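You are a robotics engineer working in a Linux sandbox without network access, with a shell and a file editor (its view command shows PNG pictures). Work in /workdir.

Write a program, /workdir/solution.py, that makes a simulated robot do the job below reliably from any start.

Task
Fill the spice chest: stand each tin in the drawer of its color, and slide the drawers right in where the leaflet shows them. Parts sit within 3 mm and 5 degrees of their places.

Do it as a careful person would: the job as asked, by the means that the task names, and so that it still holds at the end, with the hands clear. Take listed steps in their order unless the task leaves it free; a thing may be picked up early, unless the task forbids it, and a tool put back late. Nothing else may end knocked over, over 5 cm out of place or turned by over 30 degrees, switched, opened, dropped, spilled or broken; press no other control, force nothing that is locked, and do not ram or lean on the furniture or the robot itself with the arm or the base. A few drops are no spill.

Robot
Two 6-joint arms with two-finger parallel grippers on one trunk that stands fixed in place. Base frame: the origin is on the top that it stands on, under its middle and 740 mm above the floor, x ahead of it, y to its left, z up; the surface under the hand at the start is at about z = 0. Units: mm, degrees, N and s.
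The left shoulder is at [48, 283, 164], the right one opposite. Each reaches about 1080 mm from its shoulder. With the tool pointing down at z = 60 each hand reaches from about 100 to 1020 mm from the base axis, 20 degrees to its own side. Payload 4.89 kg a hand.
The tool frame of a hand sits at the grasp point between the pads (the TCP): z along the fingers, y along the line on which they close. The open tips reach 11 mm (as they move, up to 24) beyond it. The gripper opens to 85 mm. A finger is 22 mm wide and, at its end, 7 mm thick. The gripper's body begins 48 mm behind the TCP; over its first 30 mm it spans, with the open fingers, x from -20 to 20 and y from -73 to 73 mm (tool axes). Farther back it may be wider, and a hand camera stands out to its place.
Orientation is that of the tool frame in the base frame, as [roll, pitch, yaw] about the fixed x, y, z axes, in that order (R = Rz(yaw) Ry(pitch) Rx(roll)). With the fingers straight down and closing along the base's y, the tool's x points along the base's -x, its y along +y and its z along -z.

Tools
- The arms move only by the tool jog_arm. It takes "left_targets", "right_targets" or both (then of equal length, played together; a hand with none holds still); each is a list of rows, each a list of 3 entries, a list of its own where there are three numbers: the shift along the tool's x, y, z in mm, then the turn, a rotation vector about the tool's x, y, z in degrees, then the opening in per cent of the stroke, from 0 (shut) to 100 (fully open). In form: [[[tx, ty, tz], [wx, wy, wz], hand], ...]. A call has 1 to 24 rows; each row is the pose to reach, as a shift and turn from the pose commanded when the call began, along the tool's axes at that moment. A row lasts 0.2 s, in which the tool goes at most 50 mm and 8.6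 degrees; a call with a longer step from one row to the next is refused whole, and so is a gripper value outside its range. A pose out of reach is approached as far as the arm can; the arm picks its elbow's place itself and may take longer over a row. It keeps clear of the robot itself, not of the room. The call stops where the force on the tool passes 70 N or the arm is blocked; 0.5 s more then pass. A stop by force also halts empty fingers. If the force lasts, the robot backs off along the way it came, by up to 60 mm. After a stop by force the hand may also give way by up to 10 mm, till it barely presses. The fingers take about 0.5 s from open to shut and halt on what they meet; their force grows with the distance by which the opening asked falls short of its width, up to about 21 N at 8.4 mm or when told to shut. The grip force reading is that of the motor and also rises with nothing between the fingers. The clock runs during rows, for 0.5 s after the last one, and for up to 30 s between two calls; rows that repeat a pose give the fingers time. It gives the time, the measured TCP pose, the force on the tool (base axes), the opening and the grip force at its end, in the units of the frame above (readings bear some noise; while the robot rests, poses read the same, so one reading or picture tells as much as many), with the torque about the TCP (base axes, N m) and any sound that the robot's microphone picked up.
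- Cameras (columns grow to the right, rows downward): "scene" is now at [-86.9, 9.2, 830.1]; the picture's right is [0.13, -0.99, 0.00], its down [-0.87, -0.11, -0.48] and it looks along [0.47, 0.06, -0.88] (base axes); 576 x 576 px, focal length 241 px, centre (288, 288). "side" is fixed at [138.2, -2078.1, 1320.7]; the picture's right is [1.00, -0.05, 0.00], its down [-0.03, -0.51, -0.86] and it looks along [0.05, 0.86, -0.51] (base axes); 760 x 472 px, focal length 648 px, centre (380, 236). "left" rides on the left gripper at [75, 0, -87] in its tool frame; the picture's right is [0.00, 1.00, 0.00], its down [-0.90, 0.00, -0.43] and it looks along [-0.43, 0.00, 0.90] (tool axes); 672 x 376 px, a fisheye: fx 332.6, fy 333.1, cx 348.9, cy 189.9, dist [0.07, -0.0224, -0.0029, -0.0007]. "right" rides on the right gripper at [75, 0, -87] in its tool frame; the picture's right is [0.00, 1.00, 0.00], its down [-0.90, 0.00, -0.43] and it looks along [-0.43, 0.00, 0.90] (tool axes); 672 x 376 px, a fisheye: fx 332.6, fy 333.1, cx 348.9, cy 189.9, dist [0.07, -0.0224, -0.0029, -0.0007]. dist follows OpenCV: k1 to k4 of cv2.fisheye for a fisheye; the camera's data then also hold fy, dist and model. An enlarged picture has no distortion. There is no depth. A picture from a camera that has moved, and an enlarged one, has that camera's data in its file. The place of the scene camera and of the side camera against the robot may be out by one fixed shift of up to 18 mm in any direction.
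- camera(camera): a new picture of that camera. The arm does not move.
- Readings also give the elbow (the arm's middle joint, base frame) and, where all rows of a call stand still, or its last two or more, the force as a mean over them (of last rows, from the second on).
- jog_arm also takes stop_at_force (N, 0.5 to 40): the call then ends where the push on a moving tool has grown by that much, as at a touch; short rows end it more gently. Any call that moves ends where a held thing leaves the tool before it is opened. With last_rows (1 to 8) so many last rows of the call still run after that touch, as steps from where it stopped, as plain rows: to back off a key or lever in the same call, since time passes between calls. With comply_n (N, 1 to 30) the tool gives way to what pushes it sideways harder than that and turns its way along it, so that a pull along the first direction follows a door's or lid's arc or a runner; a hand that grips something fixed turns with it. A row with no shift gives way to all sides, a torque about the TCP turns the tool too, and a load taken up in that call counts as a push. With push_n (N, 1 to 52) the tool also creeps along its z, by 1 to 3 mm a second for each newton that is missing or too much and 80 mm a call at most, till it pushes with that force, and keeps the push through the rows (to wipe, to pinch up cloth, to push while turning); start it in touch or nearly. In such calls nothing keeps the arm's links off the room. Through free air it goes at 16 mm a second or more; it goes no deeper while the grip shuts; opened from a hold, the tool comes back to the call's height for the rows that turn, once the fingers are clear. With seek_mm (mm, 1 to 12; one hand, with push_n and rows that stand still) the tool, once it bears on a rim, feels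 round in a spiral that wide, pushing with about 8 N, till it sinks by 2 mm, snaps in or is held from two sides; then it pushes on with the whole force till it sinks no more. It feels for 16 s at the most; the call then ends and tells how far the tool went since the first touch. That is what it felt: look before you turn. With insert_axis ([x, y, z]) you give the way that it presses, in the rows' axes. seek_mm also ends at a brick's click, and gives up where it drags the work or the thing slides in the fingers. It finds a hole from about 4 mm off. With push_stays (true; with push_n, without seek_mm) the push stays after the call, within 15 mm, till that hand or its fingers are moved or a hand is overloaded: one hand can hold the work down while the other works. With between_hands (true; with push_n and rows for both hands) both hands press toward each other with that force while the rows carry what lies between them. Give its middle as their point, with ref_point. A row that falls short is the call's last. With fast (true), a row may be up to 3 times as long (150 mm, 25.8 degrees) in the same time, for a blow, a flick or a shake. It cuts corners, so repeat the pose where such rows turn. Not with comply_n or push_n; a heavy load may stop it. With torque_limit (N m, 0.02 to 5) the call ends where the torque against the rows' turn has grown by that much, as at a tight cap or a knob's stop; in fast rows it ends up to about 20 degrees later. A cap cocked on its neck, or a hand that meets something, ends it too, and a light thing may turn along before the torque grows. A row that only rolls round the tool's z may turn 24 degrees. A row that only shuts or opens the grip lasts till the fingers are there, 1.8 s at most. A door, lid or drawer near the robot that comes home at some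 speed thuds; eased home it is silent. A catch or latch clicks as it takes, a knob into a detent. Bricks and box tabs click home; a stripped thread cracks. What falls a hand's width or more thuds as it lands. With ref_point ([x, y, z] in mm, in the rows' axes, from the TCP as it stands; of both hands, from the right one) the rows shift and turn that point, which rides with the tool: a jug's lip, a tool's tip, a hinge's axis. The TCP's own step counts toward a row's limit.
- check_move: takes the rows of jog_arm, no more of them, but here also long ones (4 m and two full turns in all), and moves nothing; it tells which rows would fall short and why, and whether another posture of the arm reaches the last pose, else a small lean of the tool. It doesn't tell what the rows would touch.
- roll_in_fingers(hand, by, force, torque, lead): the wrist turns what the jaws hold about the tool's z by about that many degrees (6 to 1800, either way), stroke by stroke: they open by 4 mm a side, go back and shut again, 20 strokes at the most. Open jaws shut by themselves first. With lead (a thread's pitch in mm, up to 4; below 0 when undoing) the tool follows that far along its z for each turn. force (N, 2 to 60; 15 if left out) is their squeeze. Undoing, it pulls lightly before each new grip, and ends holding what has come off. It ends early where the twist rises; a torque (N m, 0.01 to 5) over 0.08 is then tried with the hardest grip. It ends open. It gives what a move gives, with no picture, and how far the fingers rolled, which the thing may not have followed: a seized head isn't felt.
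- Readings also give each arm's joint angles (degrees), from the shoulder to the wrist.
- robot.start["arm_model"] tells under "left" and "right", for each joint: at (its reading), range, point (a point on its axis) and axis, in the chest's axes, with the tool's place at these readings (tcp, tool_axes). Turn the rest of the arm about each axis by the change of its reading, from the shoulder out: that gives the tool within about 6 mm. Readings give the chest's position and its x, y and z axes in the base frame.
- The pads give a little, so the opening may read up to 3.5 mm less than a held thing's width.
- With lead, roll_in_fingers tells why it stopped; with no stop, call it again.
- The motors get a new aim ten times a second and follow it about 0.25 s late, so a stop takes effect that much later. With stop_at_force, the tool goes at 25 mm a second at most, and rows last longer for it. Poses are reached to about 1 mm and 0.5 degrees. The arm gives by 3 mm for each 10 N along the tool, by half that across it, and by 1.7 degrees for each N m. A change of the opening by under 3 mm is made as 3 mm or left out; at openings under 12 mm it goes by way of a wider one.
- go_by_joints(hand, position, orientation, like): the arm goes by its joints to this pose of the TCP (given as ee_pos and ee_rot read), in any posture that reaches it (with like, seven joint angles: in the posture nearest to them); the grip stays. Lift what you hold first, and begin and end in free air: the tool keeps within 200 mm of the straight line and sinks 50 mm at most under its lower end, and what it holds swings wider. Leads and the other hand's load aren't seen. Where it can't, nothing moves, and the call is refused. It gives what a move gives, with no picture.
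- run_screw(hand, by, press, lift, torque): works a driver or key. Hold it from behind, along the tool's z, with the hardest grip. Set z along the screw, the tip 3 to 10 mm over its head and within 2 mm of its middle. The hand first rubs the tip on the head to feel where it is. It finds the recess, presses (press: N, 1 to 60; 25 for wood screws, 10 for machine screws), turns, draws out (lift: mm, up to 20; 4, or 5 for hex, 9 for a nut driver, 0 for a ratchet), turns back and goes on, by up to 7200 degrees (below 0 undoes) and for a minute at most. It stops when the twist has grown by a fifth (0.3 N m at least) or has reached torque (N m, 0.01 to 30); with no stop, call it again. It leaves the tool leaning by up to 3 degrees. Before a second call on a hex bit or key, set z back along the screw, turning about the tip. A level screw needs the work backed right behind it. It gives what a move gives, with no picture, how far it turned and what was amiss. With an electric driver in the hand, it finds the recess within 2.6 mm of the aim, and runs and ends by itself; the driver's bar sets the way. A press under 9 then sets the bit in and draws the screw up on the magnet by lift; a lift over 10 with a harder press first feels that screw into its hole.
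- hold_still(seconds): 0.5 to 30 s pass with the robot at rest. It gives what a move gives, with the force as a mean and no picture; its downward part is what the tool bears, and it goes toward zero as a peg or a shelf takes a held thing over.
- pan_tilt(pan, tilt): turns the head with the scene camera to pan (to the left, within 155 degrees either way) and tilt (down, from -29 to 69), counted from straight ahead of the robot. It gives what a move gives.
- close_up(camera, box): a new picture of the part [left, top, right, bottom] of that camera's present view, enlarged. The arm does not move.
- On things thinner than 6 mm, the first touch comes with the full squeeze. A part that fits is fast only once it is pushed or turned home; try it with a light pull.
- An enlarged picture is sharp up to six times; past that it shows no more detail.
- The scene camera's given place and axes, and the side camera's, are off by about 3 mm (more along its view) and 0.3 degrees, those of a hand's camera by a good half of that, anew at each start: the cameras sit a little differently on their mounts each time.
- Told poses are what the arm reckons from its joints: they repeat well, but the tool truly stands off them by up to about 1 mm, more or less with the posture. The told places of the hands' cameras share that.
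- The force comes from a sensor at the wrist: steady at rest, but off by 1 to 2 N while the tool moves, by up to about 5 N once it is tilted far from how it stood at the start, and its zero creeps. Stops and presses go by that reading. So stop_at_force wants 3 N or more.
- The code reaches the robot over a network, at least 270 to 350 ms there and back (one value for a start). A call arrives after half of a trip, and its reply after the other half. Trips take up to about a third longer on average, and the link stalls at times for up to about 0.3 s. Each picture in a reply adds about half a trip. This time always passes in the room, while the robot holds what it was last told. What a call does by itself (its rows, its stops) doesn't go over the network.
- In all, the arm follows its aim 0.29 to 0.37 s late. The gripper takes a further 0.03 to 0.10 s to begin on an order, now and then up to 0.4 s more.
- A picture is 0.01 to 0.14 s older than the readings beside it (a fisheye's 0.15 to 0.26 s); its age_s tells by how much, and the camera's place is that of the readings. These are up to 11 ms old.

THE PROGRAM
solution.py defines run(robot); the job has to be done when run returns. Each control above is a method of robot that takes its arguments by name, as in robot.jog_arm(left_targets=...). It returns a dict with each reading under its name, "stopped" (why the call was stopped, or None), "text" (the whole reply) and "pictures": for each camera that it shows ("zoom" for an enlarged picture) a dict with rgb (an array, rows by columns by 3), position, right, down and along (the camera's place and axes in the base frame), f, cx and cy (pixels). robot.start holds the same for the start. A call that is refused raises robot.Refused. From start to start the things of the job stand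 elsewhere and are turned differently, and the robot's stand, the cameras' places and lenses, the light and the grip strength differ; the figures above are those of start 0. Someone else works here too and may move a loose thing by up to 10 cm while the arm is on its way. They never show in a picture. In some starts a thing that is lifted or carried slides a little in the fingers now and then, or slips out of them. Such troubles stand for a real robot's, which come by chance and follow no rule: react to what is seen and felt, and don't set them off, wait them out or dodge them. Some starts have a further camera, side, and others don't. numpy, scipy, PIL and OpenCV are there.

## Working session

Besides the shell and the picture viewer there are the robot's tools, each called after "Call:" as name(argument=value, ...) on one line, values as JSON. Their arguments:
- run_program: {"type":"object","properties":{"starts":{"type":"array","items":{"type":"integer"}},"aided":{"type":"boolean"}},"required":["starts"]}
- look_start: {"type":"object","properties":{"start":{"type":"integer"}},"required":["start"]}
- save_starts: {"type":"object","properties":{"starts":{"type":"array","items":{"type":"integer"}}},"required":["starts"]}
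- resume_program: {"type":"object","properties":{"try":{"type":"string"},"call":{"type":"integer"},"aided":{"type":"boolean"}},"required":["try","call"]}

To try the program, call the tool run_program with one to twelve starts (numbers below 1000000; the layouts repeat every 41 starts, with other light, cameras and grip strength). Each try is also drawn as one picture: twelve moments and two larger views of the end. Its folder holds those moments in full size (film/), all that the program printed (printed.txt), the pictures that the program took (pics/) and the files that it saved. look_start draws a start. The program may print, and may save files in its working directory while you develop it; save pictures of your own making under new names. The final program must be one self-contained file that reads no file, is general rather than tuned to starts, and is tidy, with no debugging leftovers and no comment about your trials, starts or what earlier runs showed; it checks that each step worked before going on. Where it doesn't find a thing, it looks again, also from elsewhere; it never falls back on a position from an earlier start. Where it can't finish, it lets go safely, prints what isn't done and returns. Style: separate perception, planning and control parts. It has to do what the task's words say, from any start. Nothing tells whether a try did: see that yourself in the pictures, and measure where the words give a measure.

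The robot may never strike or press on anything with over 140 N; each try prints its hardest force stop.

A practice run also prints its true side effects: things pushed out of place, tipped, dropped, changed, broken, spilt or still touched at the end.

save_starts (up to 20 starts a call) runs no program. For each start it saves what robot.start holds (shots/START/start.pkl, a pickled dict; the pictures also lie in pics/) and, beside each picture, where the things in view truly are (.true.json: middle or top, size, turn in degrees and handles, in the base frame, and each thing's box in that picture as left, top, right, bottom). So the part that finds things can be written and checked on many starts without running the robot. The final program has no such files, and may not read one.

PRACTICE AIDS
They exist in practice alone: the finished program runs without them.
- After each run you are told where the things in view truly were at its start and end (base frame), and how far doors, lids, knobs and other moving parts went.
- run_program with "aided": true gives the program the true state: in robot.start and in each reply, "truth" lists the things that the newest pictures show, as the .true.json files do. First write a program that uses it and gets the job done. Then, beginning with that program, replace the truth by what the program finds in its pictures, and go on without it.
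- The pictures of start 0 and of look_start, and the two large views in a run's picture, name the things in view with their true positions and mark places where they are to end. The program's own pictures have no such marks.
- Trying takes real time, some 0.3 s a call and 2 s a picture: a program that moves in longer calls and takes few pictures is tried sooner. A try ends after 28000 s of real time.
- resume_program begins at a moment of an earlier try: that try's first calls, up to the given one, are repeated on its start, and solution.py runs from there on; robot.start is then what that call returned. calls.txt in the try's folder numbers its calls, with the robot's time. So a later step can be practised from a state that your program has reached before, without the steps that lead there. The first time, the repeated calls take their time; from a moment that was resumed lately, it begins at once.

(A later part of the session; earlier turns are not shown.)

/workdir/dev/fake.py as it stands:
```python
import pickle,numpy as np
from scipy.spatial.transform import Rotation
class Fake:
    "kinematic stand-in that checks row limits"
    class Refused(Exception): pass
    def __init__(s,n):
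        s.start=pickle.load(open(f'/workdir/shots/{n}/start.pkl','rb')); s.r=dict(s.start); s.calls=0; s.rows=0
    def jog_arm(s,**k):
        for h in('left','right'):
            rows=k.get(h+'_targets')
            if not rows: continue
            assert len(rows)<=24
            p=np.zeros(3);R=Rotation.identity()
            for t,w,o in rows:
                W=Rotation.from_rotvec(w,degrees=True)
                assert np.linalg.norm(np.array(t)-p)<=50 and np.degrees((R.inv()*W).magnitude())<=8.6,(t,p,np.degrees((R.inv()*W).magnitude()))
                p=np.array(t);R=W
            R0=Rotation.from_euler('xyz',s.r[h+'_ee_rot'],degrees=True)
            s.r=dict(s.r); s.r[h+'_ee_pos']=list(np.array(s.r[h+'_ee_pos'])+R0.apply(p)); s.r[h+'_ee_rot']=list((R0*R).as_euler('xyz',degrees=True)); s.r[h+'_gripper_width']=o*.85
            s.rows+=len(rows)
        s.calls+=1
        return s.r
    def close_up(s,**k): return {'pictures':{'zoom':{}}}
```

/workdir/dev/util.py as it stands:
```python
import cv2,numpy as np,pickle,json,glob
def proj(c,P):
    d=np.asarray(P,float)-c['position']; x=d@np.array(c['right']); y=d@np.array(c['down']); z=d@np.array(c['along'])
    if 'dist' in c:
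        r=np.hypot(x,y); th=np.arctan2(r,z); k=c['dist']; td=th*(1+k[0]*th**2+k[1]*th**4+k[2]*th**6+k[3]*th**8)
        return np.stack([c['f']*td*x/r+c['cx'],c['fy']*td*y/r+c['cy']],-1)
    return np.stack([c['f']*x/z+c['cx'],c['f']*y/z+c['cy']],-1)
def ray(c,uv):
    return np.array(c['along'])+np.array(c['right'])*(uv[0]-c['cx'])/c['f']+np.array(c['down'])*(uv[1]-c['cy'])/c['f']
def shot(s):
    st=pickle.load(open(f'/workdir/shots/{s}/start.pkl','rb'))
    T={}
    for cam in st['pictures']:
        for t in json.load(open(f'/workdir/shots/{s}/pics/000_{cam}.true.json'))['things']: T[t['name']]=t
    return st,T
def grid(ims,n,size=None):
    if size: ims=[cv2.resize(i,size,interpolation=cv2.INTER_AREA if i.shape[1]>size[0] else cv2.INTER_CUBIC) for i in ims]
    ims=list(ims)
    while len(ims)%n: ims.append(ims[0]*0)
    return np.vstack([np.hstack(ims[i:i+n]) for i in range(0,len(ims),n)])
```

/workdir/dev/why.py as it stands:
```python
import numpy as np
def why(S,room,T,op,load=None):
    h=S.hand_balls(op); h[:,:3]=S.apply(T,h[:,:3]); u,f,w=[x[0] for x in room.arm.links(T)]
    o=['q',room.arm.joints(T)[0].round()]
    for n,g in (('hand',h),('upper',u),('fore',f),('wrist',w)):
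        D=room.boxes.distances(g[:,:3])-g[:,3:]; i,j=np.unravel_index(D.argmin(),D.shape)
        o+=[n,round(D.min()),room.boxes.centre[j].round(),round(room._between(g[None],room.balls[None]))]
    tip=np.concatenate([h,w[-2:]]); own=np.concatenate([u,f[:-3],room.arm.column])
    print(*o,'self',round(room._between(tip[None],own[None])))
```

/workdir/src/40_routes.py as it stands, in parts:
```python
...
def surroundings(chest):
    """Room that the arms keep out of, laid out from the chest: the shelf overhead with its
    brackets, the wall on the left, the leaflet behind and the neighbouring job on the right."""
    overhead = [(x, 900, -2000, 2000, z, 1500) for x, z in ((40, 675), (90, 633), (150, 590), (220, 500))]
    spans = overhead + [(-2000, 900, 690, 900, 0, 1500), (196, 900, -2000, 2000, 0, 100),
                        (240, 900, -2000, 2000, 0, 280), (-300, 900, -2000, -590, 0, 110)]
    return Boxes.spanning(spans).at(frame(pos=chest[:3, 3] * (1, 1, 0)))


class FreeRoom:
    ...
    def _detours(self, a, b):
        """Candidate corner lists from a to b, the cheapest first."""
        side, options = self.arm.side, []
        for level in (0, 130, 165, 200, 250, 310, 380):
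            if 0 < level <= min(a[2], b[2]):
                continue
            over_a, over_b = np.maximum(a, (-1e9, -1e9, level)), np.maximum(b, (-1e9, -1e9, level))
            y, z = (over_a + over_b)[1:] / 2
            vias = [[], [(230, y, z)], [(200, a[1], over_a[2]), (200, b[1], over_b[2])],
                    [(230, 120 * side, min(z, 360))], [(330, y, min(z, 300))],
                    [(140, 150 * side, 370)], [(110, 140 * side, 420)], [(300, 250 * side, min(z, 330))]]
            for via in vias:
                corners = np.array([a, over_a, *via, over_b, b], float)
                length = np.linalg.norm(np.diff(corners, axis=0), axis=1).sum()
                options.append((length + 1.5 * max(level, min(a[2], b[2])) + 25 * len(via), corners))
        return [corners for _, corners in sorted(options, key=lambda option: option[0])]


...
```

Call:
run_program(starts=[0,3,7,12,18,20,30,31,34,35,37,40])

```text
start 0: the program ran to its end; ended at 33 s after 16 calls; force stops 0; side effects: none; picture: runs/008_start0/film.png
truly, at the start (base frame, mm): red spice drawer middle [283.0, -184.0, 43.0], turned -65.0 degrees; cinnamon tin middle [327.0, 325.0, 36.0], turned 95.0 degrees; yellow spice drawer middle [142.0, 270.0, 29.0], turned 131.0 degrees; ginger tin middle [414.0, -224.0, 36.0], turned 178.0 degrees; blue spice drawer middle [155.0, -270.0, 36.0], turned 152.0 degrees; cloves tin middle [319.0, 210.0, 36.0], turned 22.0 degrees; green spice drawer middle [162.0, -48.0, 38.0], turned 118.0 degrees; nutmeg tin middle [196.0, 394.0, 36.0], turned -139.0 degrees; cream spice drawer middle [165.0, 133.0, 37.0], turned -142.0 degrees; allspice tin middle [401.0, -104.0, 36.0], turned 5.0 degrees; spice chest middle [409.0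, 50.0, 107.0], turned -90.0 degrees; spice chest leaflet middle [633.0, -269.0, 133.0], turned -90.0 degrees; birch pastry board middle [349.0, 50.0, 7.0], turned -90.0 degrees
truly, at the end (base frame, mm): red spice drawer middle [283.0, -184.0, 43.0], turned -65.0 degrees; cinnamon tin middle [327.0, 325.0, 36.0], turned 95.0 degrees; yellow spice drawer middle [142.0, 270.0, 29.0], turned 131.0 degrees; ginger tin middle [414.0, -224.0, 36.0], turned 178.0 degrees; blue spice drawer middle [155.0, -270.0, 36.0], turned 152.0 degrees; cloves tin middle [319.0, 210.0, 36.0], turned 22.0 degrees; green spice drawer middle [162.0, -48.0, 38.0], turned 118.0 degrees; nutmeg tin middle [196.0, 394.0, 36.0], turned -139.0 degrees; cream spice drawer middle [165.0, 133.0, 37.0], turned -142.0 degrees; allspice tin middle [401.0, -104.0, 36.0], turned 5.0 degrees

start 3: the program ran to its end; ended at 31 s after 16 calls; force stops 0; side effects: none; picture: runs/008_start3/film.png
truly, at the start (base frame, mm): red spice drawer middle [150.0, -224.0, 35.0], turned 32.0 degrees; cinnamon tin middle [333.0, 288.0, 36.0], turned 159.0 degrees; yellow spice drawer middle [246.0, 190.0, 43.0], turned 142.0 degrees; ginger tin middle [387.0, -242.0, 36.0], turned 73.0 degrees; blue spice drawer middle [217.0, -397.0, 39.0], turned -5.0 degrees; cloves tin middle [375.0, 196.0, 36.0], turned 14.0 degrees; green spice drawer middle [147.0, -94.0, 29.0], turned 164.0 degrees; nutmeg tin middle [161.0, 232.0, 22.0], turned -1.0 degrees; cream spice drawer middle [170.0, 67.0, 37.0], turned 5.0 degrees; allspice tin middle [349.0, -167.0, 36.0], turned -144.0 degrees; spice chest middle [409.0, 0.0, 107.0], turned -90.0 degrees; spice chest leaflet middle [636.0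, -337.0, 133.0], turned -87.0 degrees; birch pastry board middle [349.0, 0.0, 7.0], turned -90.0 degrees
truly, at the end (base frame, mm): red spice drawer middle [150.0, -224.0, 35.0], turned 32.0 degrees; cinnamon tin middle [333.0, 288.0, 36.0], turned 159.0 degrees; yellow spice drawer middle [246.0, 190.0, 43.0], turned 142.0 degrees; ginger tin middle [387.0, -242.0, 36.0], turned 73.0 degrees; blue spice drawer middle [217.0, -397.0, 39.0], turned -5.0 degrees; cloves tin middle [375.0, 196.0, 36.0], turned 14.0 degrees; green spice drawer middle [147.0, -94.0, 29.0], turned 164.0 degrees; nutmeg tin middle [161.0, 232.0, 22.0], turned -1.0 degrees; cream spice drawer middle [170.0, 67.0, 37.0], turned 5.0 degrees; allspice tin middle [349.0, -167.0, 36.0], turned -144.0 degrees; spice chest middle [409.0, 0.0, 107.0], turned -90.0 degrees
e right wrist leant on something, up to 34 N
chest position: [-0.1, 0.1, 164.1]
chest axes: [[1.0, 0.0, -0.0001], [0.0, 1.0, 0.0001], [0.0001, -0.0001, 1.0]]
hardest press of base, trunk or arm so far: 53 N
stops so far: 2
stopped in row 3 (right hand): the arm was blocked; the commanded pose is now the measured one
right stopped in row 3 (right hand): the arm was blocked (hand on something outside); the commanded pose is now the measured one time_s: 13.2
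left_ee_pos: [-73.9, 260.6, 708.7]
left_ee_rot: [180.0, 0.1, 89.9]
left_ft_force: [0.1, -0.3, -0.2]
left_torque: [0.04, 0.04, 0.01]
left_gripper_width: 85.3
left_finger_force: 0.0
left_joint angles: [89.9, -10.3, 0.0, 30.3, 20.2, 90.0, -0.2]
left_elbow: [53.1, 495.9, 582.1]
right_ee_pos: [399.3, -298.5, 377.3]
right_ee_rot: [179.6, -0.6, 179.4]
right_ft_force: [0.2, 0.4, -0.2]
right_torque: [-0.06, 0.03, 0.01]
right_gripper_width: 85.3
right_finger_force: 0.0
right_joint angles: [-2.4, -20.8, 0.0, 102.1, 80.7, 89.6, -1.8]
right_elbow: [-89.8, -407.0, 561.0]
right joints allow a turn about the tool's z of: [170.0, -170.0]
the right wrist leant on something, up to 56 N
chest position: [-0.1, 0.1, 164.1]
chest axes: [[1.0, 0.0001, 0.0], [-0.0001, 1.0, 0.0], [0.0, 0.0, 1.0]]
hardest press of base, trunk or arm so far: 53 N
stops so far: 3
stopped in row 3 (right hand): the arm was blocked (hand on something outside); the commanded pose is now the measured one
left stopped in row 6 (left hand): the arm was blocked; the commanded pose is now the measured one time_s: 23.0
left_ee_pos: [2.0, 241.0, 616.8]
left_ee_rot: [-179.6, -0.9, 113.3]
left_ft_force: [-0.9, 0.3, 0.4]
left_torque: [-0.04, -0.11, 0.02]
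left_gripper_width: 85.3
left_finger_force: 0.0
left_joint angles: [61.8, -27.2, 0.0, 62.9, 34.8, 89.6, -4.9]
left_elbow: [-38.0, 587.8, 542.0]
right_ee_pos: [-73.5, -261.6, 708.1]
right_ee_rot: [-179.9, 0.1, -90.0]
right_ft_force: [-0.4, 0.1, -1.2]
right_torque: [-0.01, -0.04, 0.01]
right_gripper_width: 85.3
right_finger_force: 0.0
right_joint angles: [89.8, -10.5, 0.0, 30.6, 20.2, 90.1, -0.2]
right_elbow: [53.0, -497.0, 581.9]
left joints allow a turn about the tool's z of: [170.0, -180.0]
the left forearm leant on something, up to 82 N
chest position: [-0.1, 0.2, 164.1]
chest axes: [[1.0, -0.0002, 0.0003], [0.0002, 1.0, 0.0003], [-0.0003, -0.0003, 1.0]]
hardest press of base, trunk or arm so far: 80 N
stops so far: 4
stopped in row 6 (left hand): the arm was blocked; the commanded pose is now the measured one

start 7: the program ran to its end; ended at 34 s after 16 calls; force stops 0; side effects: none; picture: runs/008_start7/film.png
truly, at the start (base frame, mm): red spice drawer middle [155.0, -140.0, 43.0], turned -15.0 degrees; cinnamon tin middle [301.0, 352.0, 36.0], turned -86.0 degrees; yellow spice drawer middle [108.0, 278.0, 37.0], turned -39.0 degrees; ginger tin middle [363.0, -214.0, 36.0], turned -98.0 degrees; blue spice drawer middle [196.0, -240.0, 43.0], turned -90.0 degrees; cloves tin middle [229.0, 225.0, 36.0], turned 17.0 degrees; green spice drawer middle [196.0, -40.0, 43.0], turned -90.0 degrees; nutmeg tin middle [209.0, 330.0, 36.0], turned -90.0 degrees; cream spice drawer middle [95.0, 139.0, 29.0], turned 59.0 degrees; allspice tin middle [321.0, -125.0, 36.0], turned 33.0 degrees; spice chest leaflet middle [590.0, -292.0, 133.0], turned -88.0 degrees; spice chest middle [359.0, 50.0, 107.0], turned -90.0 degrees; birch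 pastry board middle [299.0, 50.0, 7.0], turned -90.0 degrees
truly, at the end (base frame, mm): red spice drawer middle [155.0, -140.0, 43.0], turned -15.0 degrees; cinnamon tin middle [301.0, 352.0, 36.0], turned -86.0 degrees; yellow spice drawer middle [108.0, 278.0, 37.0], turned -39.0 degrees; ginger tin middle [363.0, -214.0, 36.0], turned -98.0 degrees; blue spice drawer middle [196.0, -240.0, 43.0], turned -90.0 degrees; cloves tin middle [229.0, 225.0, 36.0], turned 17.0 degrees; green spice drawer middle [196.0, -40.0, 43.0], turned -90.0 degrees; nutmeg tin middle [209.0, 330.0, 36.0], turned -90.0 degrees; cream spice drawer middle [95.0, 139.0, 29.0], turned 59.0 degrees; allspice tin middle [321.0, -125.0, 36.0], turned 33.0 degrees

start 12: the program ran to its end; ended at 34 s after 16 calls; force stops 0; side effects: none; picture: runs/008_start12/film.png
truly, at the start (base frame, mm): red spice drawer middle [257.0, -209.0, 43.0], turned -138.0 degrees; cinnamon tin middle [349.0, 260.0, 36.0], turned -90.0 degrees; yellow spice drawer middle [137.0, 151.0, 29.0], turned 57.0 degrees; ginger tin middle [407.0, -249.0, 36.0], turned 60.0 degrees; blue spice drawer middle [217.0, -323.0, 43.0], turned -123.0 degrees; cloves tin middle [370.0, 194.0, 36.0], turned 4.0 degrees; green spice drawer middle [153.0, -104.0, 29.0], turned 175.0 degrees; nutmeg tin middle [164.0, 323.0, 30.0], turned -136.0 degrees; cream spice drawer middle [147.0, 19.0, 34.0], turned -141.0 degrees; allspice tin middle [389.0, -163.0, 36.0], turned 176.0 degrees; spice chest middle [409.0, 0.0, 107.0], turned -90.0 degrees; birch pastry board middle [349.0, 0.0, 7.0], turned -90.0 degrees; spice chest leaflet middle [648.0, -338.0, 133.0], turned -90.0 degrees
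truly, at the end (base frame, mm): red spice drawer middle [257.0, -209.0, 43.0], turned -138.0 degrees; cinnamon tin middle [349.0, 260.0, 36.0], turned -90.0 degrees; yellow spice drawer middle [137.0, 151.0, 29.0], turned 57.0 degrees; ginger tin middle [407.0, -249.0, 36.0], turned 60.0 degrees; blue spice drawer middle [217.0, -323.0, 43.0], turned -123.0 degrees; cloves tin middle [370.0, 194.0, 36.0], turned 4.0 degrees; green spice drawer middle [153.0, -104.0, 29.0], turned 175.0 degrees; nutmeg tin middle [164.0, 323.0, 30.0], turned -136.0 degrees; cream spice drawer middle [147.0, 19.0, 34.0], turned -141.0 degrees; allspice tin middle [389.0, -163.0, 36.0], turned 176.0 degrees; spice chest middle [409.0, 0.0, 107.0], turned -90.0 degrees
left stopped in row 6 (left hand): the arm was blocked; the commanded pose is now the measured one time_s: 26.1
left_ee_pos: [-3.9, 243.8, 622.5]
left_ee_rot: [-179.4, -0.9, 111.5]
left_ft_force: [0.5, -0.7, 0.5]
left_torque: [0.13, 0.08, 0.03]
left_gripper_width: 85.2
left_finger_force: 0.0
left_joint angles: [63.4, -26.6, 0.0, 61.4, 33.8, 89.5, -5.1]
left_elbow: [-31.9, 587.0, 543.9]
right_ee_pos: [-75.0, -259.0, 708.5]
right_ee_rot: [-179.8, -0.3, -90.2]
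right_ft_force: [-0.1, 0.2, 0.3]
right_torque: [-0.02, -0.03, -0.02]
right_gripper_width: 85.2
right_finger_force: 0.1
right_joint angles: [90.6, -9.6, 0.0, 29.7, 19.8, 90.1, 0.8]
right_elbow: [54.0, -490.8, 583.0]
left joints allow a turn about the tool's z of: [170.0, -180.0]
the left forearm leant on something, up to 64 N
chest position: [-0.0, 0.1, 164.1]
chest axes: [[1.0, 0.0, 0.0], [0.0, 1.0, 0.0], [0.0, 0.0, 1.0]]
head pan, tilt: [3.6, 62.1]
hardest press of base, trunk or arm so far: 31 N
stops so far: 1
stopped in row 6 (left hand): the arm was blocked; the commanded pose is now the measured one

start 18: the program ran to its end; ended at 34 s after 16 calls; force stops 0; side effects: none; picture: runs/008_start18/film.png
truly, at the start (base frame, mm): red spice drawer middle [148.0, -199.0, 35.0], turned 36.0 degrees; cinnamon tin middle [349.0, 260.0, 36.0], turned -90.0 degrees; yellow spice drawer middle [148.0, 181.0, 29.0], turned 2.0 degrees; ginger tin middle [351.0, -265.0, 36.0], turned -150.0 degrees; blue spice drawer middle [172.0, -368.0, 38.0], turned -179.0 degrees; cloves tin middle [344.0, 164.0, 36.0], turned 176.0 degrees; green spice drawer middle [202.0, -78.0, 43.0], turned -7.0 degrees; nutmeg tin middle [245.0, 259.0, 36.0], turned -64.0 degrees; cream spice drawer middle [166.0, 63.0, 38.0], turned -124.0 degrees; allspice tin middle [389.0, -180.0, 36.0], turned -90.0 degrees; spice chest leaflet middle [625.0, -319.0, 133.0], turned -89.0 degrees; spice chest middle [409.0, 0.0, 107.0], turned -90.0 degrees; birch pastry board middle [349.0, 0.0, 7.0], turned -90.0 degrees
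truly, at the end (base frame, mm): red spice drawer middle [148.0, -199.0, 35.0], turned 36.0 degrees; cinnamon tin middle [349.0, 260.0, 36.0], turned -90.0 degrees; yellow spice drawer middle [148.0, 181.0, 29.0], turned 2.0 degrees; ginger tin middle [351.0, -265.0, 36.0], turned -150.0 degrees; blue spice drawer middle [172.0, -368.0, 38.0], turned -179.0 degrees; cloves tin middle [344.0, 164.0, 36.0], turned 176.0 degrees; green spice drawer middle [202.0, -78.0, 43.0], turned -7.0 degrees; nutmeg tin middle [245.0, 259.0, 36.0], turned -64.0 degrees; cream spice drawer middle [166.0, 63.0, 38.0], turned -124.0 degrees; allspice tin middle [389.0, -180.0, 36.0], turned -90.0 degrees; spice chest middle [409.0, 0.0, 107.0], turned -90.0 degrees
left stopped in row 6 (left hand): the arm was blocked; the commanded pose is now the measured one time_s: 26.1
left_ee_pos: [-3.4, 243.5, 621.2]
left_ee_rot: [-179.2, -1.2, 111.4]
left_ft_force: [-0.3, 0.2, 0.5]
left_torque: [-0.03, -0.02, 0.01]
left_gripper_width: 85.1
left_finger_force: 0.0
left_joint angles: [62.9, -26.7, 0.0, 61.6, 33.7, 89.3, -5.7]
left_elbow: [-32.9, 587.0, 544.0]
right_ee_pos: [-74.6, -256.6, 708.6]
right_ee_rot: [-179.8, -0.4, -90.0]
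right_ft_force: [-0.1, -0.3, 0.0]
right_torque: [0.03, -0.02, 0.0]
right_gripper_width: 85.1
right_finger_force: 0.0
right_joint angles: [90.4, -9.4, 0.0, 29.5, 19.8, 90.2, 0.5]
right_elbow: [53.9, -489.0, 583.1]
left joints allow a turn about the tool's z of: [170.0, -180.0]
the left forearm leant on something, up to 62 N
chest position: [0.1, 0.2, 164.1]
chest axes: [[1.0, 0.0, 0.0], [0.0, 1.0, 0.0], [0.0, 0.0, 1.0]]
head pan, tilt: [-7.5, 59.7]
hardest press of base, trunk or arm so far: 39 N
stops so far: 1
stopped in row 6 (left hand): the arm was blocked; the commanded pose is now the measured one

start 20: the program ran to its end; ended at 34 s after 16 calls; force stops 0; side effects: none; picture: runs/008_start20/film.png
truly, at the start (base frame, mm): red spice drawer middle [155.0, -34.0, 34.0], turned 180.0 degrees; cinnamon tin middle [348.0, 432.0, 36.0], turned -45.0 degrees; yellow spice drawer middle [246.0, 340.0, 43.0], turned -90.0 degrees; ginger tin middle [381.0, -128.0, 36.0], turned -46.0 degrees; blue spice drawer middle [248.0, -189.0, 43.0], turned 142.0 degrees; cloves tin middle [346.0, 320.0, 36.0], turned 58.0 degrees; green spice drawer middle [254.0, 54.0, 43.0], turned -149.0 degrees; nutmeg tin middle [228.0, 450.0, 36.0], turned -125.0 degrees; cream spice drawer middle [153.0, 248.0, 29.0], turned -167.0 degrees; allspice tin middle [389.0, -30.0, 36.0], turned -90.0 degrees; spice chest leaflet middle [626.0, -196.0, 133.0], turned -90.0 degrees; spice chest middle [409.0, 150.0, 107.0], turned -90.0 degrees; birch pastry board middle [349.0, 150.0, 7.0], turned -90.0 degrees
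truly, at the end (base frame, mm): red spice drawer middle [155.0, -34.0, 34.0], turned 180.0 degrees; cinnamon tin middle [348.0, 432.0, 36.0], turned -45.0 degrees; yellow spice drawer middle [246.0, 340.0, 43.0], turned -90.0 degrees; ginger tin middle [381.0, -128.0, 36.0], turned -46.0 degrees; blue spice drawer middle [248.0, -189.0, 43.0], turned 142.0 degrees; cloves tin middle [346.0, 320.0, 36.0], turned 58.0 degrees; green spice drawer middle [254.0, 54.0, 43.0], turned -149.0 degrees; nutmeg tin middle [228.0, 450.0, 36.0], turned -125.0 degrees; cream spice drawer middle [153.0, 248.0, 29.0], turned -167.0 degrees; allspice tin middle [389.0, -30.0, 36.0], turned -90.0 degrees

start 30: the program ran to its end; ended at 32 s after 16 calls; force stops 0; side effects: none; picture: runs/008_start30/film.png
truly, at the start (base frame, mm): red spice drawer middle [170.0, -89.0, 39.0], turned 50.0 degrees; cinnamon tin middle [368.0, 381.0, 36.0], turned 117.0 degrees; yellow spice drawer middle [246.0, 290.0, 43.0], turned -90.0 degrees; ginger tin middle [374.0, -138.0, 36.0], turned 143.0 degrees; blue spice drawer middle [264.0, -249.0, 43.0], turned -15.0 degrees; cloves tin middle [397.0, 295.0, 36.0], turned -150.0 degrees; green spice drawer middle [235.0, 39.0, 43.0], turned -99.0 degrees; nutmeg tin middle [244.0, 433.0, 36.0], turned 57.0 degrees; cream spice drawer middle [162.0, 197.0, 38.0], turned 104.0 degrees; allspice tin middle [407.0, -55.0, 36.0], turned 175.0 degrees; spice chest middle [409.0, 100.0, 107.0], turned -90.0 degrees; spice chest leaflet middle [653.0, -156.0, 133.0], turned -90.0 degrees; birch pastry board middle [349.0, 100.0, 7.0], turned -90.0 degrees
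truly, at the end (base frame, mm): red spice drawer middle [170.0, -89.0, 39.0], turned 50.0 degrees; cinnamon tin middle [368.0, 381.0, 36.0], turned 117.0 degrees; yellow spice drawer middle [246.0, 290.0, 43.0], turned -90.0 degrees; ginger tin middle [374.0, -138.0, 36.0], turned 143.0 degrees; blue spice drawer middle [264.0, -249.0, 43.0], turned -15.0 degrees; cloves tin middle [397.0, 295.0, 36.0], turned -150.0 degrees; green spice drawer middle [235.0, 39.0, 43.0], turned -99.0 degrees; nutmeg tin middle [244.0, 433.0, 36.0], turned 57.0 degrees; cream spice drawer middle [162.0, 197.0, 38.0], turned 104.0 degrees; allspice tin middle [407.0, -55.0, 36.0], turned 175.0 degrees

start 31: the program ran to its end; ended at 32 s after 16 calls; force stops 0; side effects: none; picture: runs/008_start31/film.png
truly, at the start (base frame, mm): red spice drawer middle [125.0, -159.0, 40.0], turned 142.0 degrees; cinnamon tin middle [280.0, 305.0, 36.0], turned -148.0 degrees; yellow spice drawer middle [122.0, 182.0, 38.0], turned -105.0 degrees; ginger tin middle [343.0, -275.0, 36.0], turned 60.0 degrees; blue spice drawer middle [202.0, -321.0, 43.0], turned 135.0 degrees; cloves tin middle [336.0, 221.0, 36.0], turned 66.0 degrees; green spice drawer middle [123.0, -44.0, 39.0], turned 80.0 degrees; nutmeg tin middle [124.0, 299.0, 32.0], turned 95.0 degrees; cream spice drawer middle [195.0, 90.0, 43.0], turned -90.0 degrees; allspice tin middle [339.0, -180.0, 36.0], turned -90.0 degrees; spice chest leaflet middle [580.0, -364.0, 133.0], turned -90.0 degrees; spice chest middle [359.0, 0.0, 107.0], turned -90.0 degrees; birch pastry board middle [299.0, 0.0, 7.0], turned -90.0 degrees
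truly, at the end (base frame, mm): red spice drawer middle [125.0, -159.0, 40.0], turned 142.0 degrees; cinnamon tin middle [280.0, 305.0, 36.0], turned -148.0 degrees; yellow spice drawer middle [122.0, 182.0, 38.0], turned -105.0 degrees; ginger tin middle [343.0, -275.0, 36.0], turned 60.0 degrees; blue spice drawer middle [202.0, -321.0, 43.0], turned 135.0 degrees; cloves tin middle [336.0, 221.0, 36.0], turned 66.0 degrees; green spice drawer middle [123.0, -44.0, 39.0], turned 80.0 degrees; nutmeg tin middle [124.0, 299.0, 32.0], turned 95.0 degrees; cream spice drawer middle [195.0, 90.0, 43.0], turned -90.0 degrees; allspice tin middle [339.0, -180.0, 36.0], turned -90.0 degrees; spice chest middle [359.0, 0.0, 107.0], turned -90.0 degrees; birch pastry board middle [299.0, 0.0, 7.0], turned -90.0 degrees
left stopped in row 6 (left hand): the arm was blocked; the commanded pose is now the measured one time_s: 25.0
left_ee_pos: [-3.4, 243.3, 620.8]
left_ee_rot: [-179.5, -1.1, 111.6]
left_ft_force: [-0.4, 0.3, -0.1]
left_torque: [-0.06, -0.04, -0.01]
left_gripper_width: 85.3
left_finger_force: 0.1
left_joint angles: [63.5, -26.6, 0.0, 61.7, 33.9, 89.6, -4.9]
left_elbow: [-31.0, 587.2, 544.1]
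right_ee_pos: [-74.4, -256.1, 709.4]
right_ee_rot: [179.9, -0.5, -90.1]
right_ft_force: [-0.1, 0.4, -0.2]
right_torque: [-0.05, -0.02, 0.0]
right_gripper_width: 85.3
right_finger_force: 0.0
right_joint angles: [90.0, -9.1, 0.0, 29.0, 19.4, 89.9, 0.1]
right_elbow: [53.0, -487.0, 583.8]
left joints allow a turn about the tool's z of: [170.0, -180.0]
the left forearm leant on something, up to 68 N
chest position: [-0.1, 0.0, 163.9]
chest axes: [[1.0, 0.0, 0.0], [0.0, 1.0, 0.0], [0.0, 0.0, 1.0]]
hardest press of base, trunk or arm so far: 38 N
stops so far: 1
stopped in row 6 (left hand): the arm was blocked; the commanded pose is now the measured one

start 34: the program ran to its end; ended at 34 s after 16 calls; force stops 0; side effects: none; picture: runs/008_start34/film.png
truly, at the start (base frame, mm): red spice drawer middle [172.0, -77.0, 38.0], turned -87.0 degrees; cinnamon tin middle [366.0, 391.0, 36.0], turned -1.0 degrees; yellow spice drawer middle [209.0, 357.0, 43.0], turned -163.0 degrees; ginger tin middle [337.0, -123.0, 36.0], turned 156.0 degrees; blue spice drawer middle [209.0, -181.0, 43.0], turned -111.0 degrees; cloves tin middle [416.0, 314.0, 36.0], turned -171.0 degrees; green spice drawer middle [144.0, 115.0, 29.0], turned 53.0 degrees; nutmeg tin middle [253.0, 459.0, 36.0], turned 22.0 degrees; cream spice drawer middle [148.0, 242.0, 29.0], turned 51.0 degrees; allspice tin middle [389.0, -30.0, 36.0], turned -90.0 degrees; spice chest middle [409.0, 150.0, 107.0], turned -90.0 degrees; birch pastry board middle [349.0, 150.0, 7.0], turned -90.0 degrees; spice chest leaflet middle [635.0, -171.0, 133.0], turned -92.0 degrees
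truly, at the end (base frame, mm): red spice drawer middle [172.0, -77.0, 38.0], turned -87.0 degrees; cinnamon tin middle [366.0, 391.0, 36.0], turned -1.0 degrees; yellow spice drawer middle [209.0, 357.0, 43.0], turned -163.0 degrees; ginger tin middle [337.0, -123.0, 36.0], turned 156.0 degrees; blue spice drawer middle [209.0, -181.0, 43.0], turned -111.0 degrees; cloves tin middle [416.0, 314.0, 36.0], turned -171.0 degrees; green spice drawer middle [144.0, 115.0, 29.0], turned 53.0 degrees; nutmeg tin middle [253.0, 459.0, 36.0], turned 22.0 degrees; cream spice drawer middle [148.0, 242.0, 29.0], turned 51.0 degrees; allspice tin middle [389.0, -30.0, 36.0], turned -90.0 degrees

start 35: the program ran to its end; ended at 35 s after 16 calls; force stops 0; side effects: none; picture: runs/008_start35/film.png
truly, at the start (base frame, mm): red spice drawer middle [277.0, -199.0, 43.0], turned -146.0 degrees; cinnamon tin middle [329.0, 325.0, 36.0], turned -6.0 degrees; yellow spice drawer middle [266.0, 197.0, 43.0], turned 73.0 degrees; ginger tin middle [369.0, -210.0, 36.0], turned -90.0 degrees; blue spice drawer middle [198.0, -295.0, 43.0], turned -90.0 degrees; cloves tin middle [413.0, 209.0, 36.0], turned -25.0 degrees; green spice drawer middle [255.0, -30.0, 43.0], turned 171.0 degrees; nutmeg tin middle [150.0, 324.0, 19.0], turned -18.0 degrees; cream spice drawer middle [152.0, 141.0, 34.0], turned 10.0 degrees; allspice tin middle [389.0, -130.0, 36.0], turned -90.0 degrees; spice chest leaflet middle [638.0, -234.0, 133.0], turned -87.0 degrees; spice chest middle [409.0, 50.0, 107.0], turned -90.0 degrees; birch pastry board middle [349.0, 50.0, 7.0], turned -90.0 degrees
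truly, at the end (base frame, mm): red spice drawer middle [277.0, -199.0, 43.0], turned -146.0 degrees; cinnamon tin middle [329.0, 325.0, 36.0], turned -6.0 degrees; yellow spice drawer middle [266.0, 197.0, 43.0], turned 73.0 degrees; ginger tin middle [369.0, -210.0, 36.0], turned -90.0 degrees; blue spice drawer middle [198.0, -295.0, 43.0], turned -90.0 degrees; cloves tin middle [413.0, 209.0, 36.0], turned -25.0 degrees; green spice drawer middle [255.0, -30.0, 43.0], turned 171.0 degrees; nutmeg tin middle [150.0, 324.0, 19.0], turned -18.0 degrees; cream spice drawer middle [152.0, 141.0, 34.0], turned 10.0 degrees; allspice tin middle [389.0, -130.0, 36.0], turned -90.0 degrees

start 37: the program ran to its end; ended at 34 s after 16 calls; force stops 0; side effects: none; picture: runs/008_start37/film.png
truly, at the start (base frame, mm): red spice drawer middle [263.0, -141.0, 43.0], turned -134.0 degrees; cinnamon tin middle [367.0, 374.0, 36.0], turned -88.0 degrees; yellow spice drawer middle [153.0, 297.0, 29.0], turned 6.0 degrees; ginger tin middle [369.0, -160.0, 36.0], turned -90.0 degrees; blue spice drawer middle [250.0, -296.0, 39.0], turned -50.0 degrees; cloves tin middle [341.0, 263.0, 36.0], turned 108.0 degrees; green spice drawer middle [221.0, 1.0, 43.0], turned 129.0 degrees; nutmeg tin middle [259.0, 380.0, 36.0], turned -90.0 degrees; cream spice drawer middle [224.0, 161.0, 43.0], turned 40.0 degrees; allspice tin middle [389.0, -80.0, 36.0], turned -90.0 degrees; spice chest leaflet middle [633.0, -155.0, 133.0], turned -91.0 degrees; spice chest middle [409.0, 100.0, 107.0], turned -90.0 degrees
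truly, at the end (base frame, mm): red spice drawer middle [263.0, -141.0, 43.0], turned -134.0 degrees; cinnamon tin middle [367.0, 374.0, 36.0], turned -88.0 degrees; yellow spice drawer middle [153.0, 297.0, 29.0], turned 6.0 degrees; ginger tin middle [369.0, -160.0, 36.0], turned -90.0 degrees; blue spice drawer middle [250.0, -296.0, 39.0], turned -50.0 degrees; cloves tin middle [341.0, 263.0, 36.0], turned 108.0 degrees; green spice drawer middle [221.0, 1.0, 43.0], turned 129.0 degrees; nutmeg tin middle [259.0, 380.0, 36.0], turned -90.0 degrees; cream spice drawer middle [224.0, 161.0, 43.0], turned 40.0 degrees; allspice tin middle [389.0, -80.0, 36.0], turned -90.0 degrees

start 40: the program ran to its end; ended at 29 s after 15 calls; force stops 0; side effects: none; picture: runs/008_start40/film.png
truly, at the start (base frame, mm): red spice drawer middle [168.0, -186.0, 43.0], turned -119.0 degrees; cinnamon tin middle [256.0, 312.0, 36.0], turned -23.0 degrees; yellow spice drawer middle [114.0, 193.0, 38.0], turned 93.0 degrees; ginger tin middle [309.0, -239.0, 36.0], turned -2.0 degrees; blue spice drawer middle [155.0, -303.0, 43.0], turned -78.0 degrees; cloves tin middle [318.0, 154.0, 36.0], turned -84.0 degrees; green spice drawer middle [200.0, -34.0, 43.0], turned 51.0 degrees; nutmeg tin middle [125.0, 264.0, 32.0], turned 38.0 degrees; cream spice drawer middle [216.0, 119.0, 43.0], turned 6.0 degrees; allspice tin middle [335.0, -161.0, 36.0], turned 94.0 degrees; spice chest leaflet middle [591.0, -259.0, 133.0], turned -88.0 degrees; spice chest middle [359.0, 0.0, 107.0], turned -90.0 degrees; birch pastry board middle [299.0, 0.0, 7.0], turned -90.0 degrees
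truly, at the end (base frame, mm): red spice drawer middle [168.0, -186.0, 43.0], turned -119.0 degrees; cinnamon tin middle [256.0, 312.0, 36.0], turned -23.0 degrees; yellow spice drawer middle [114.0, 193.0, 38.0], turned 93.0 degrees; ginger tin middle [309.0, -239.0, 36.0], turned -2.0 degrees; blue spice drawer middle [155.0, -303.0, 43.0], turned -78.0 degrees; cloves tin middle [318.0, 154.0, 36.0], turned -84.0 degrees; green spice drawer middle [200.0, -34.0, 43.0], turned 51.0 degrees; nutmeg tin middle [125.0, 264.0, 32.0], turned 38.0 degrees; cream spice drawer middle [216.0, 119.0, 43.0], turned 6.0 degrees; allspice tin middle [335.0, -161.0, 36.0], turned 94.0 degrees; spice chest middle [359.0, 0.0, 107.0], turned -90.0 degrees; birch pastry board middle [299.0, 0.0, 7.0], turned -90.0 degrees
left stopped in row 10 (left hand): the arm was blocked; the commanded pose is now the measured one time_s: 7.7
left_ee_pos: [78.8, 201.8, 518.5]
left_ee_rot: [179.7, 0.7, 132.8]
left_ft_force: [0.1, 0.0, -0.2]
left_torque: [0.02, 0.01, 0.0]
left_gripper_width: 85.1
left_finger_force: 0.1
left_joint angles: [47.6, -33.9, 0.0, 85.7, 52.5, 90.3, 0.4]
left_elbow: [-104.9, 590.1, 516.8]
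right_ee_pos: [250.4, -199.7, 326.1]
right_ee_rot: [179.9, 0.1, 180.0]
right_ft_force: [0.7, -0.2, -0.4]
right_torque: [0.05, 0.1, 0.0]
right_gripper_width: 85.1
right_finger_force: 0.1
right_joint angles: [21.8, -33.0, 0.0, 116.0, 83.1, 90.0, 21.7]
right_elbow: [-157.1, -499.0, 521.1]
left joints allow a turn about the tool's z of: [170.0, -170.0]
the left forearm leant on something, up to 35 N
chest position: [-0.2, -0.1, 164.2]
chest axes: [[1.0, 0.0, 0.0001], [0.0, 1.0, 0.0004], [-0.0001, -0.0004, 1.0]]
head pan, tilt: [6.5, 58.4]
stops so far: 1
stopped in row 10 (left hand): the arm was blocked; the commanded pose is now the measured one
no route right [215. 300. 352.]
```

```bash
cd /workdir
python3 - <<'E'
s=open('src/40_routes.py').read()
s=s.replace("(-2000, 900, 690, 900, 0, 1500)","(-2000, 900, 648, 900, 0, 1500)")
s=s.replace("[(140, 150 * side, 370)], [(110, 140 * side, 420)], ","[(150, 60 * side, 380)], [(120, 50 * side, 460)], ")
open('src/40_routes.py','w').write(s)
E
python3 - <<'E'
import sys; sys.path.insert(0,'dev')
from util import *
ims=[]
for s in (0,3,7,12,18,20,30,31,34,35,37,40):
    V=pickle.load(open(f'runs/008_start{s}/views.pkl','rb'))
    v=V[1]['rgb'][130:620,:,::-1].copy(); cv2.putText(v,str(s),(5,25),0,1,(0,255,0),2); ims.append(v)
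cv2.imwrite('pics/a.png',grid(ims,4,(448,327)))
print(V[1]['f'],V[1]['cx'],V[1]['cy'])
E
```

```text
384.1 335.7 437.3
```

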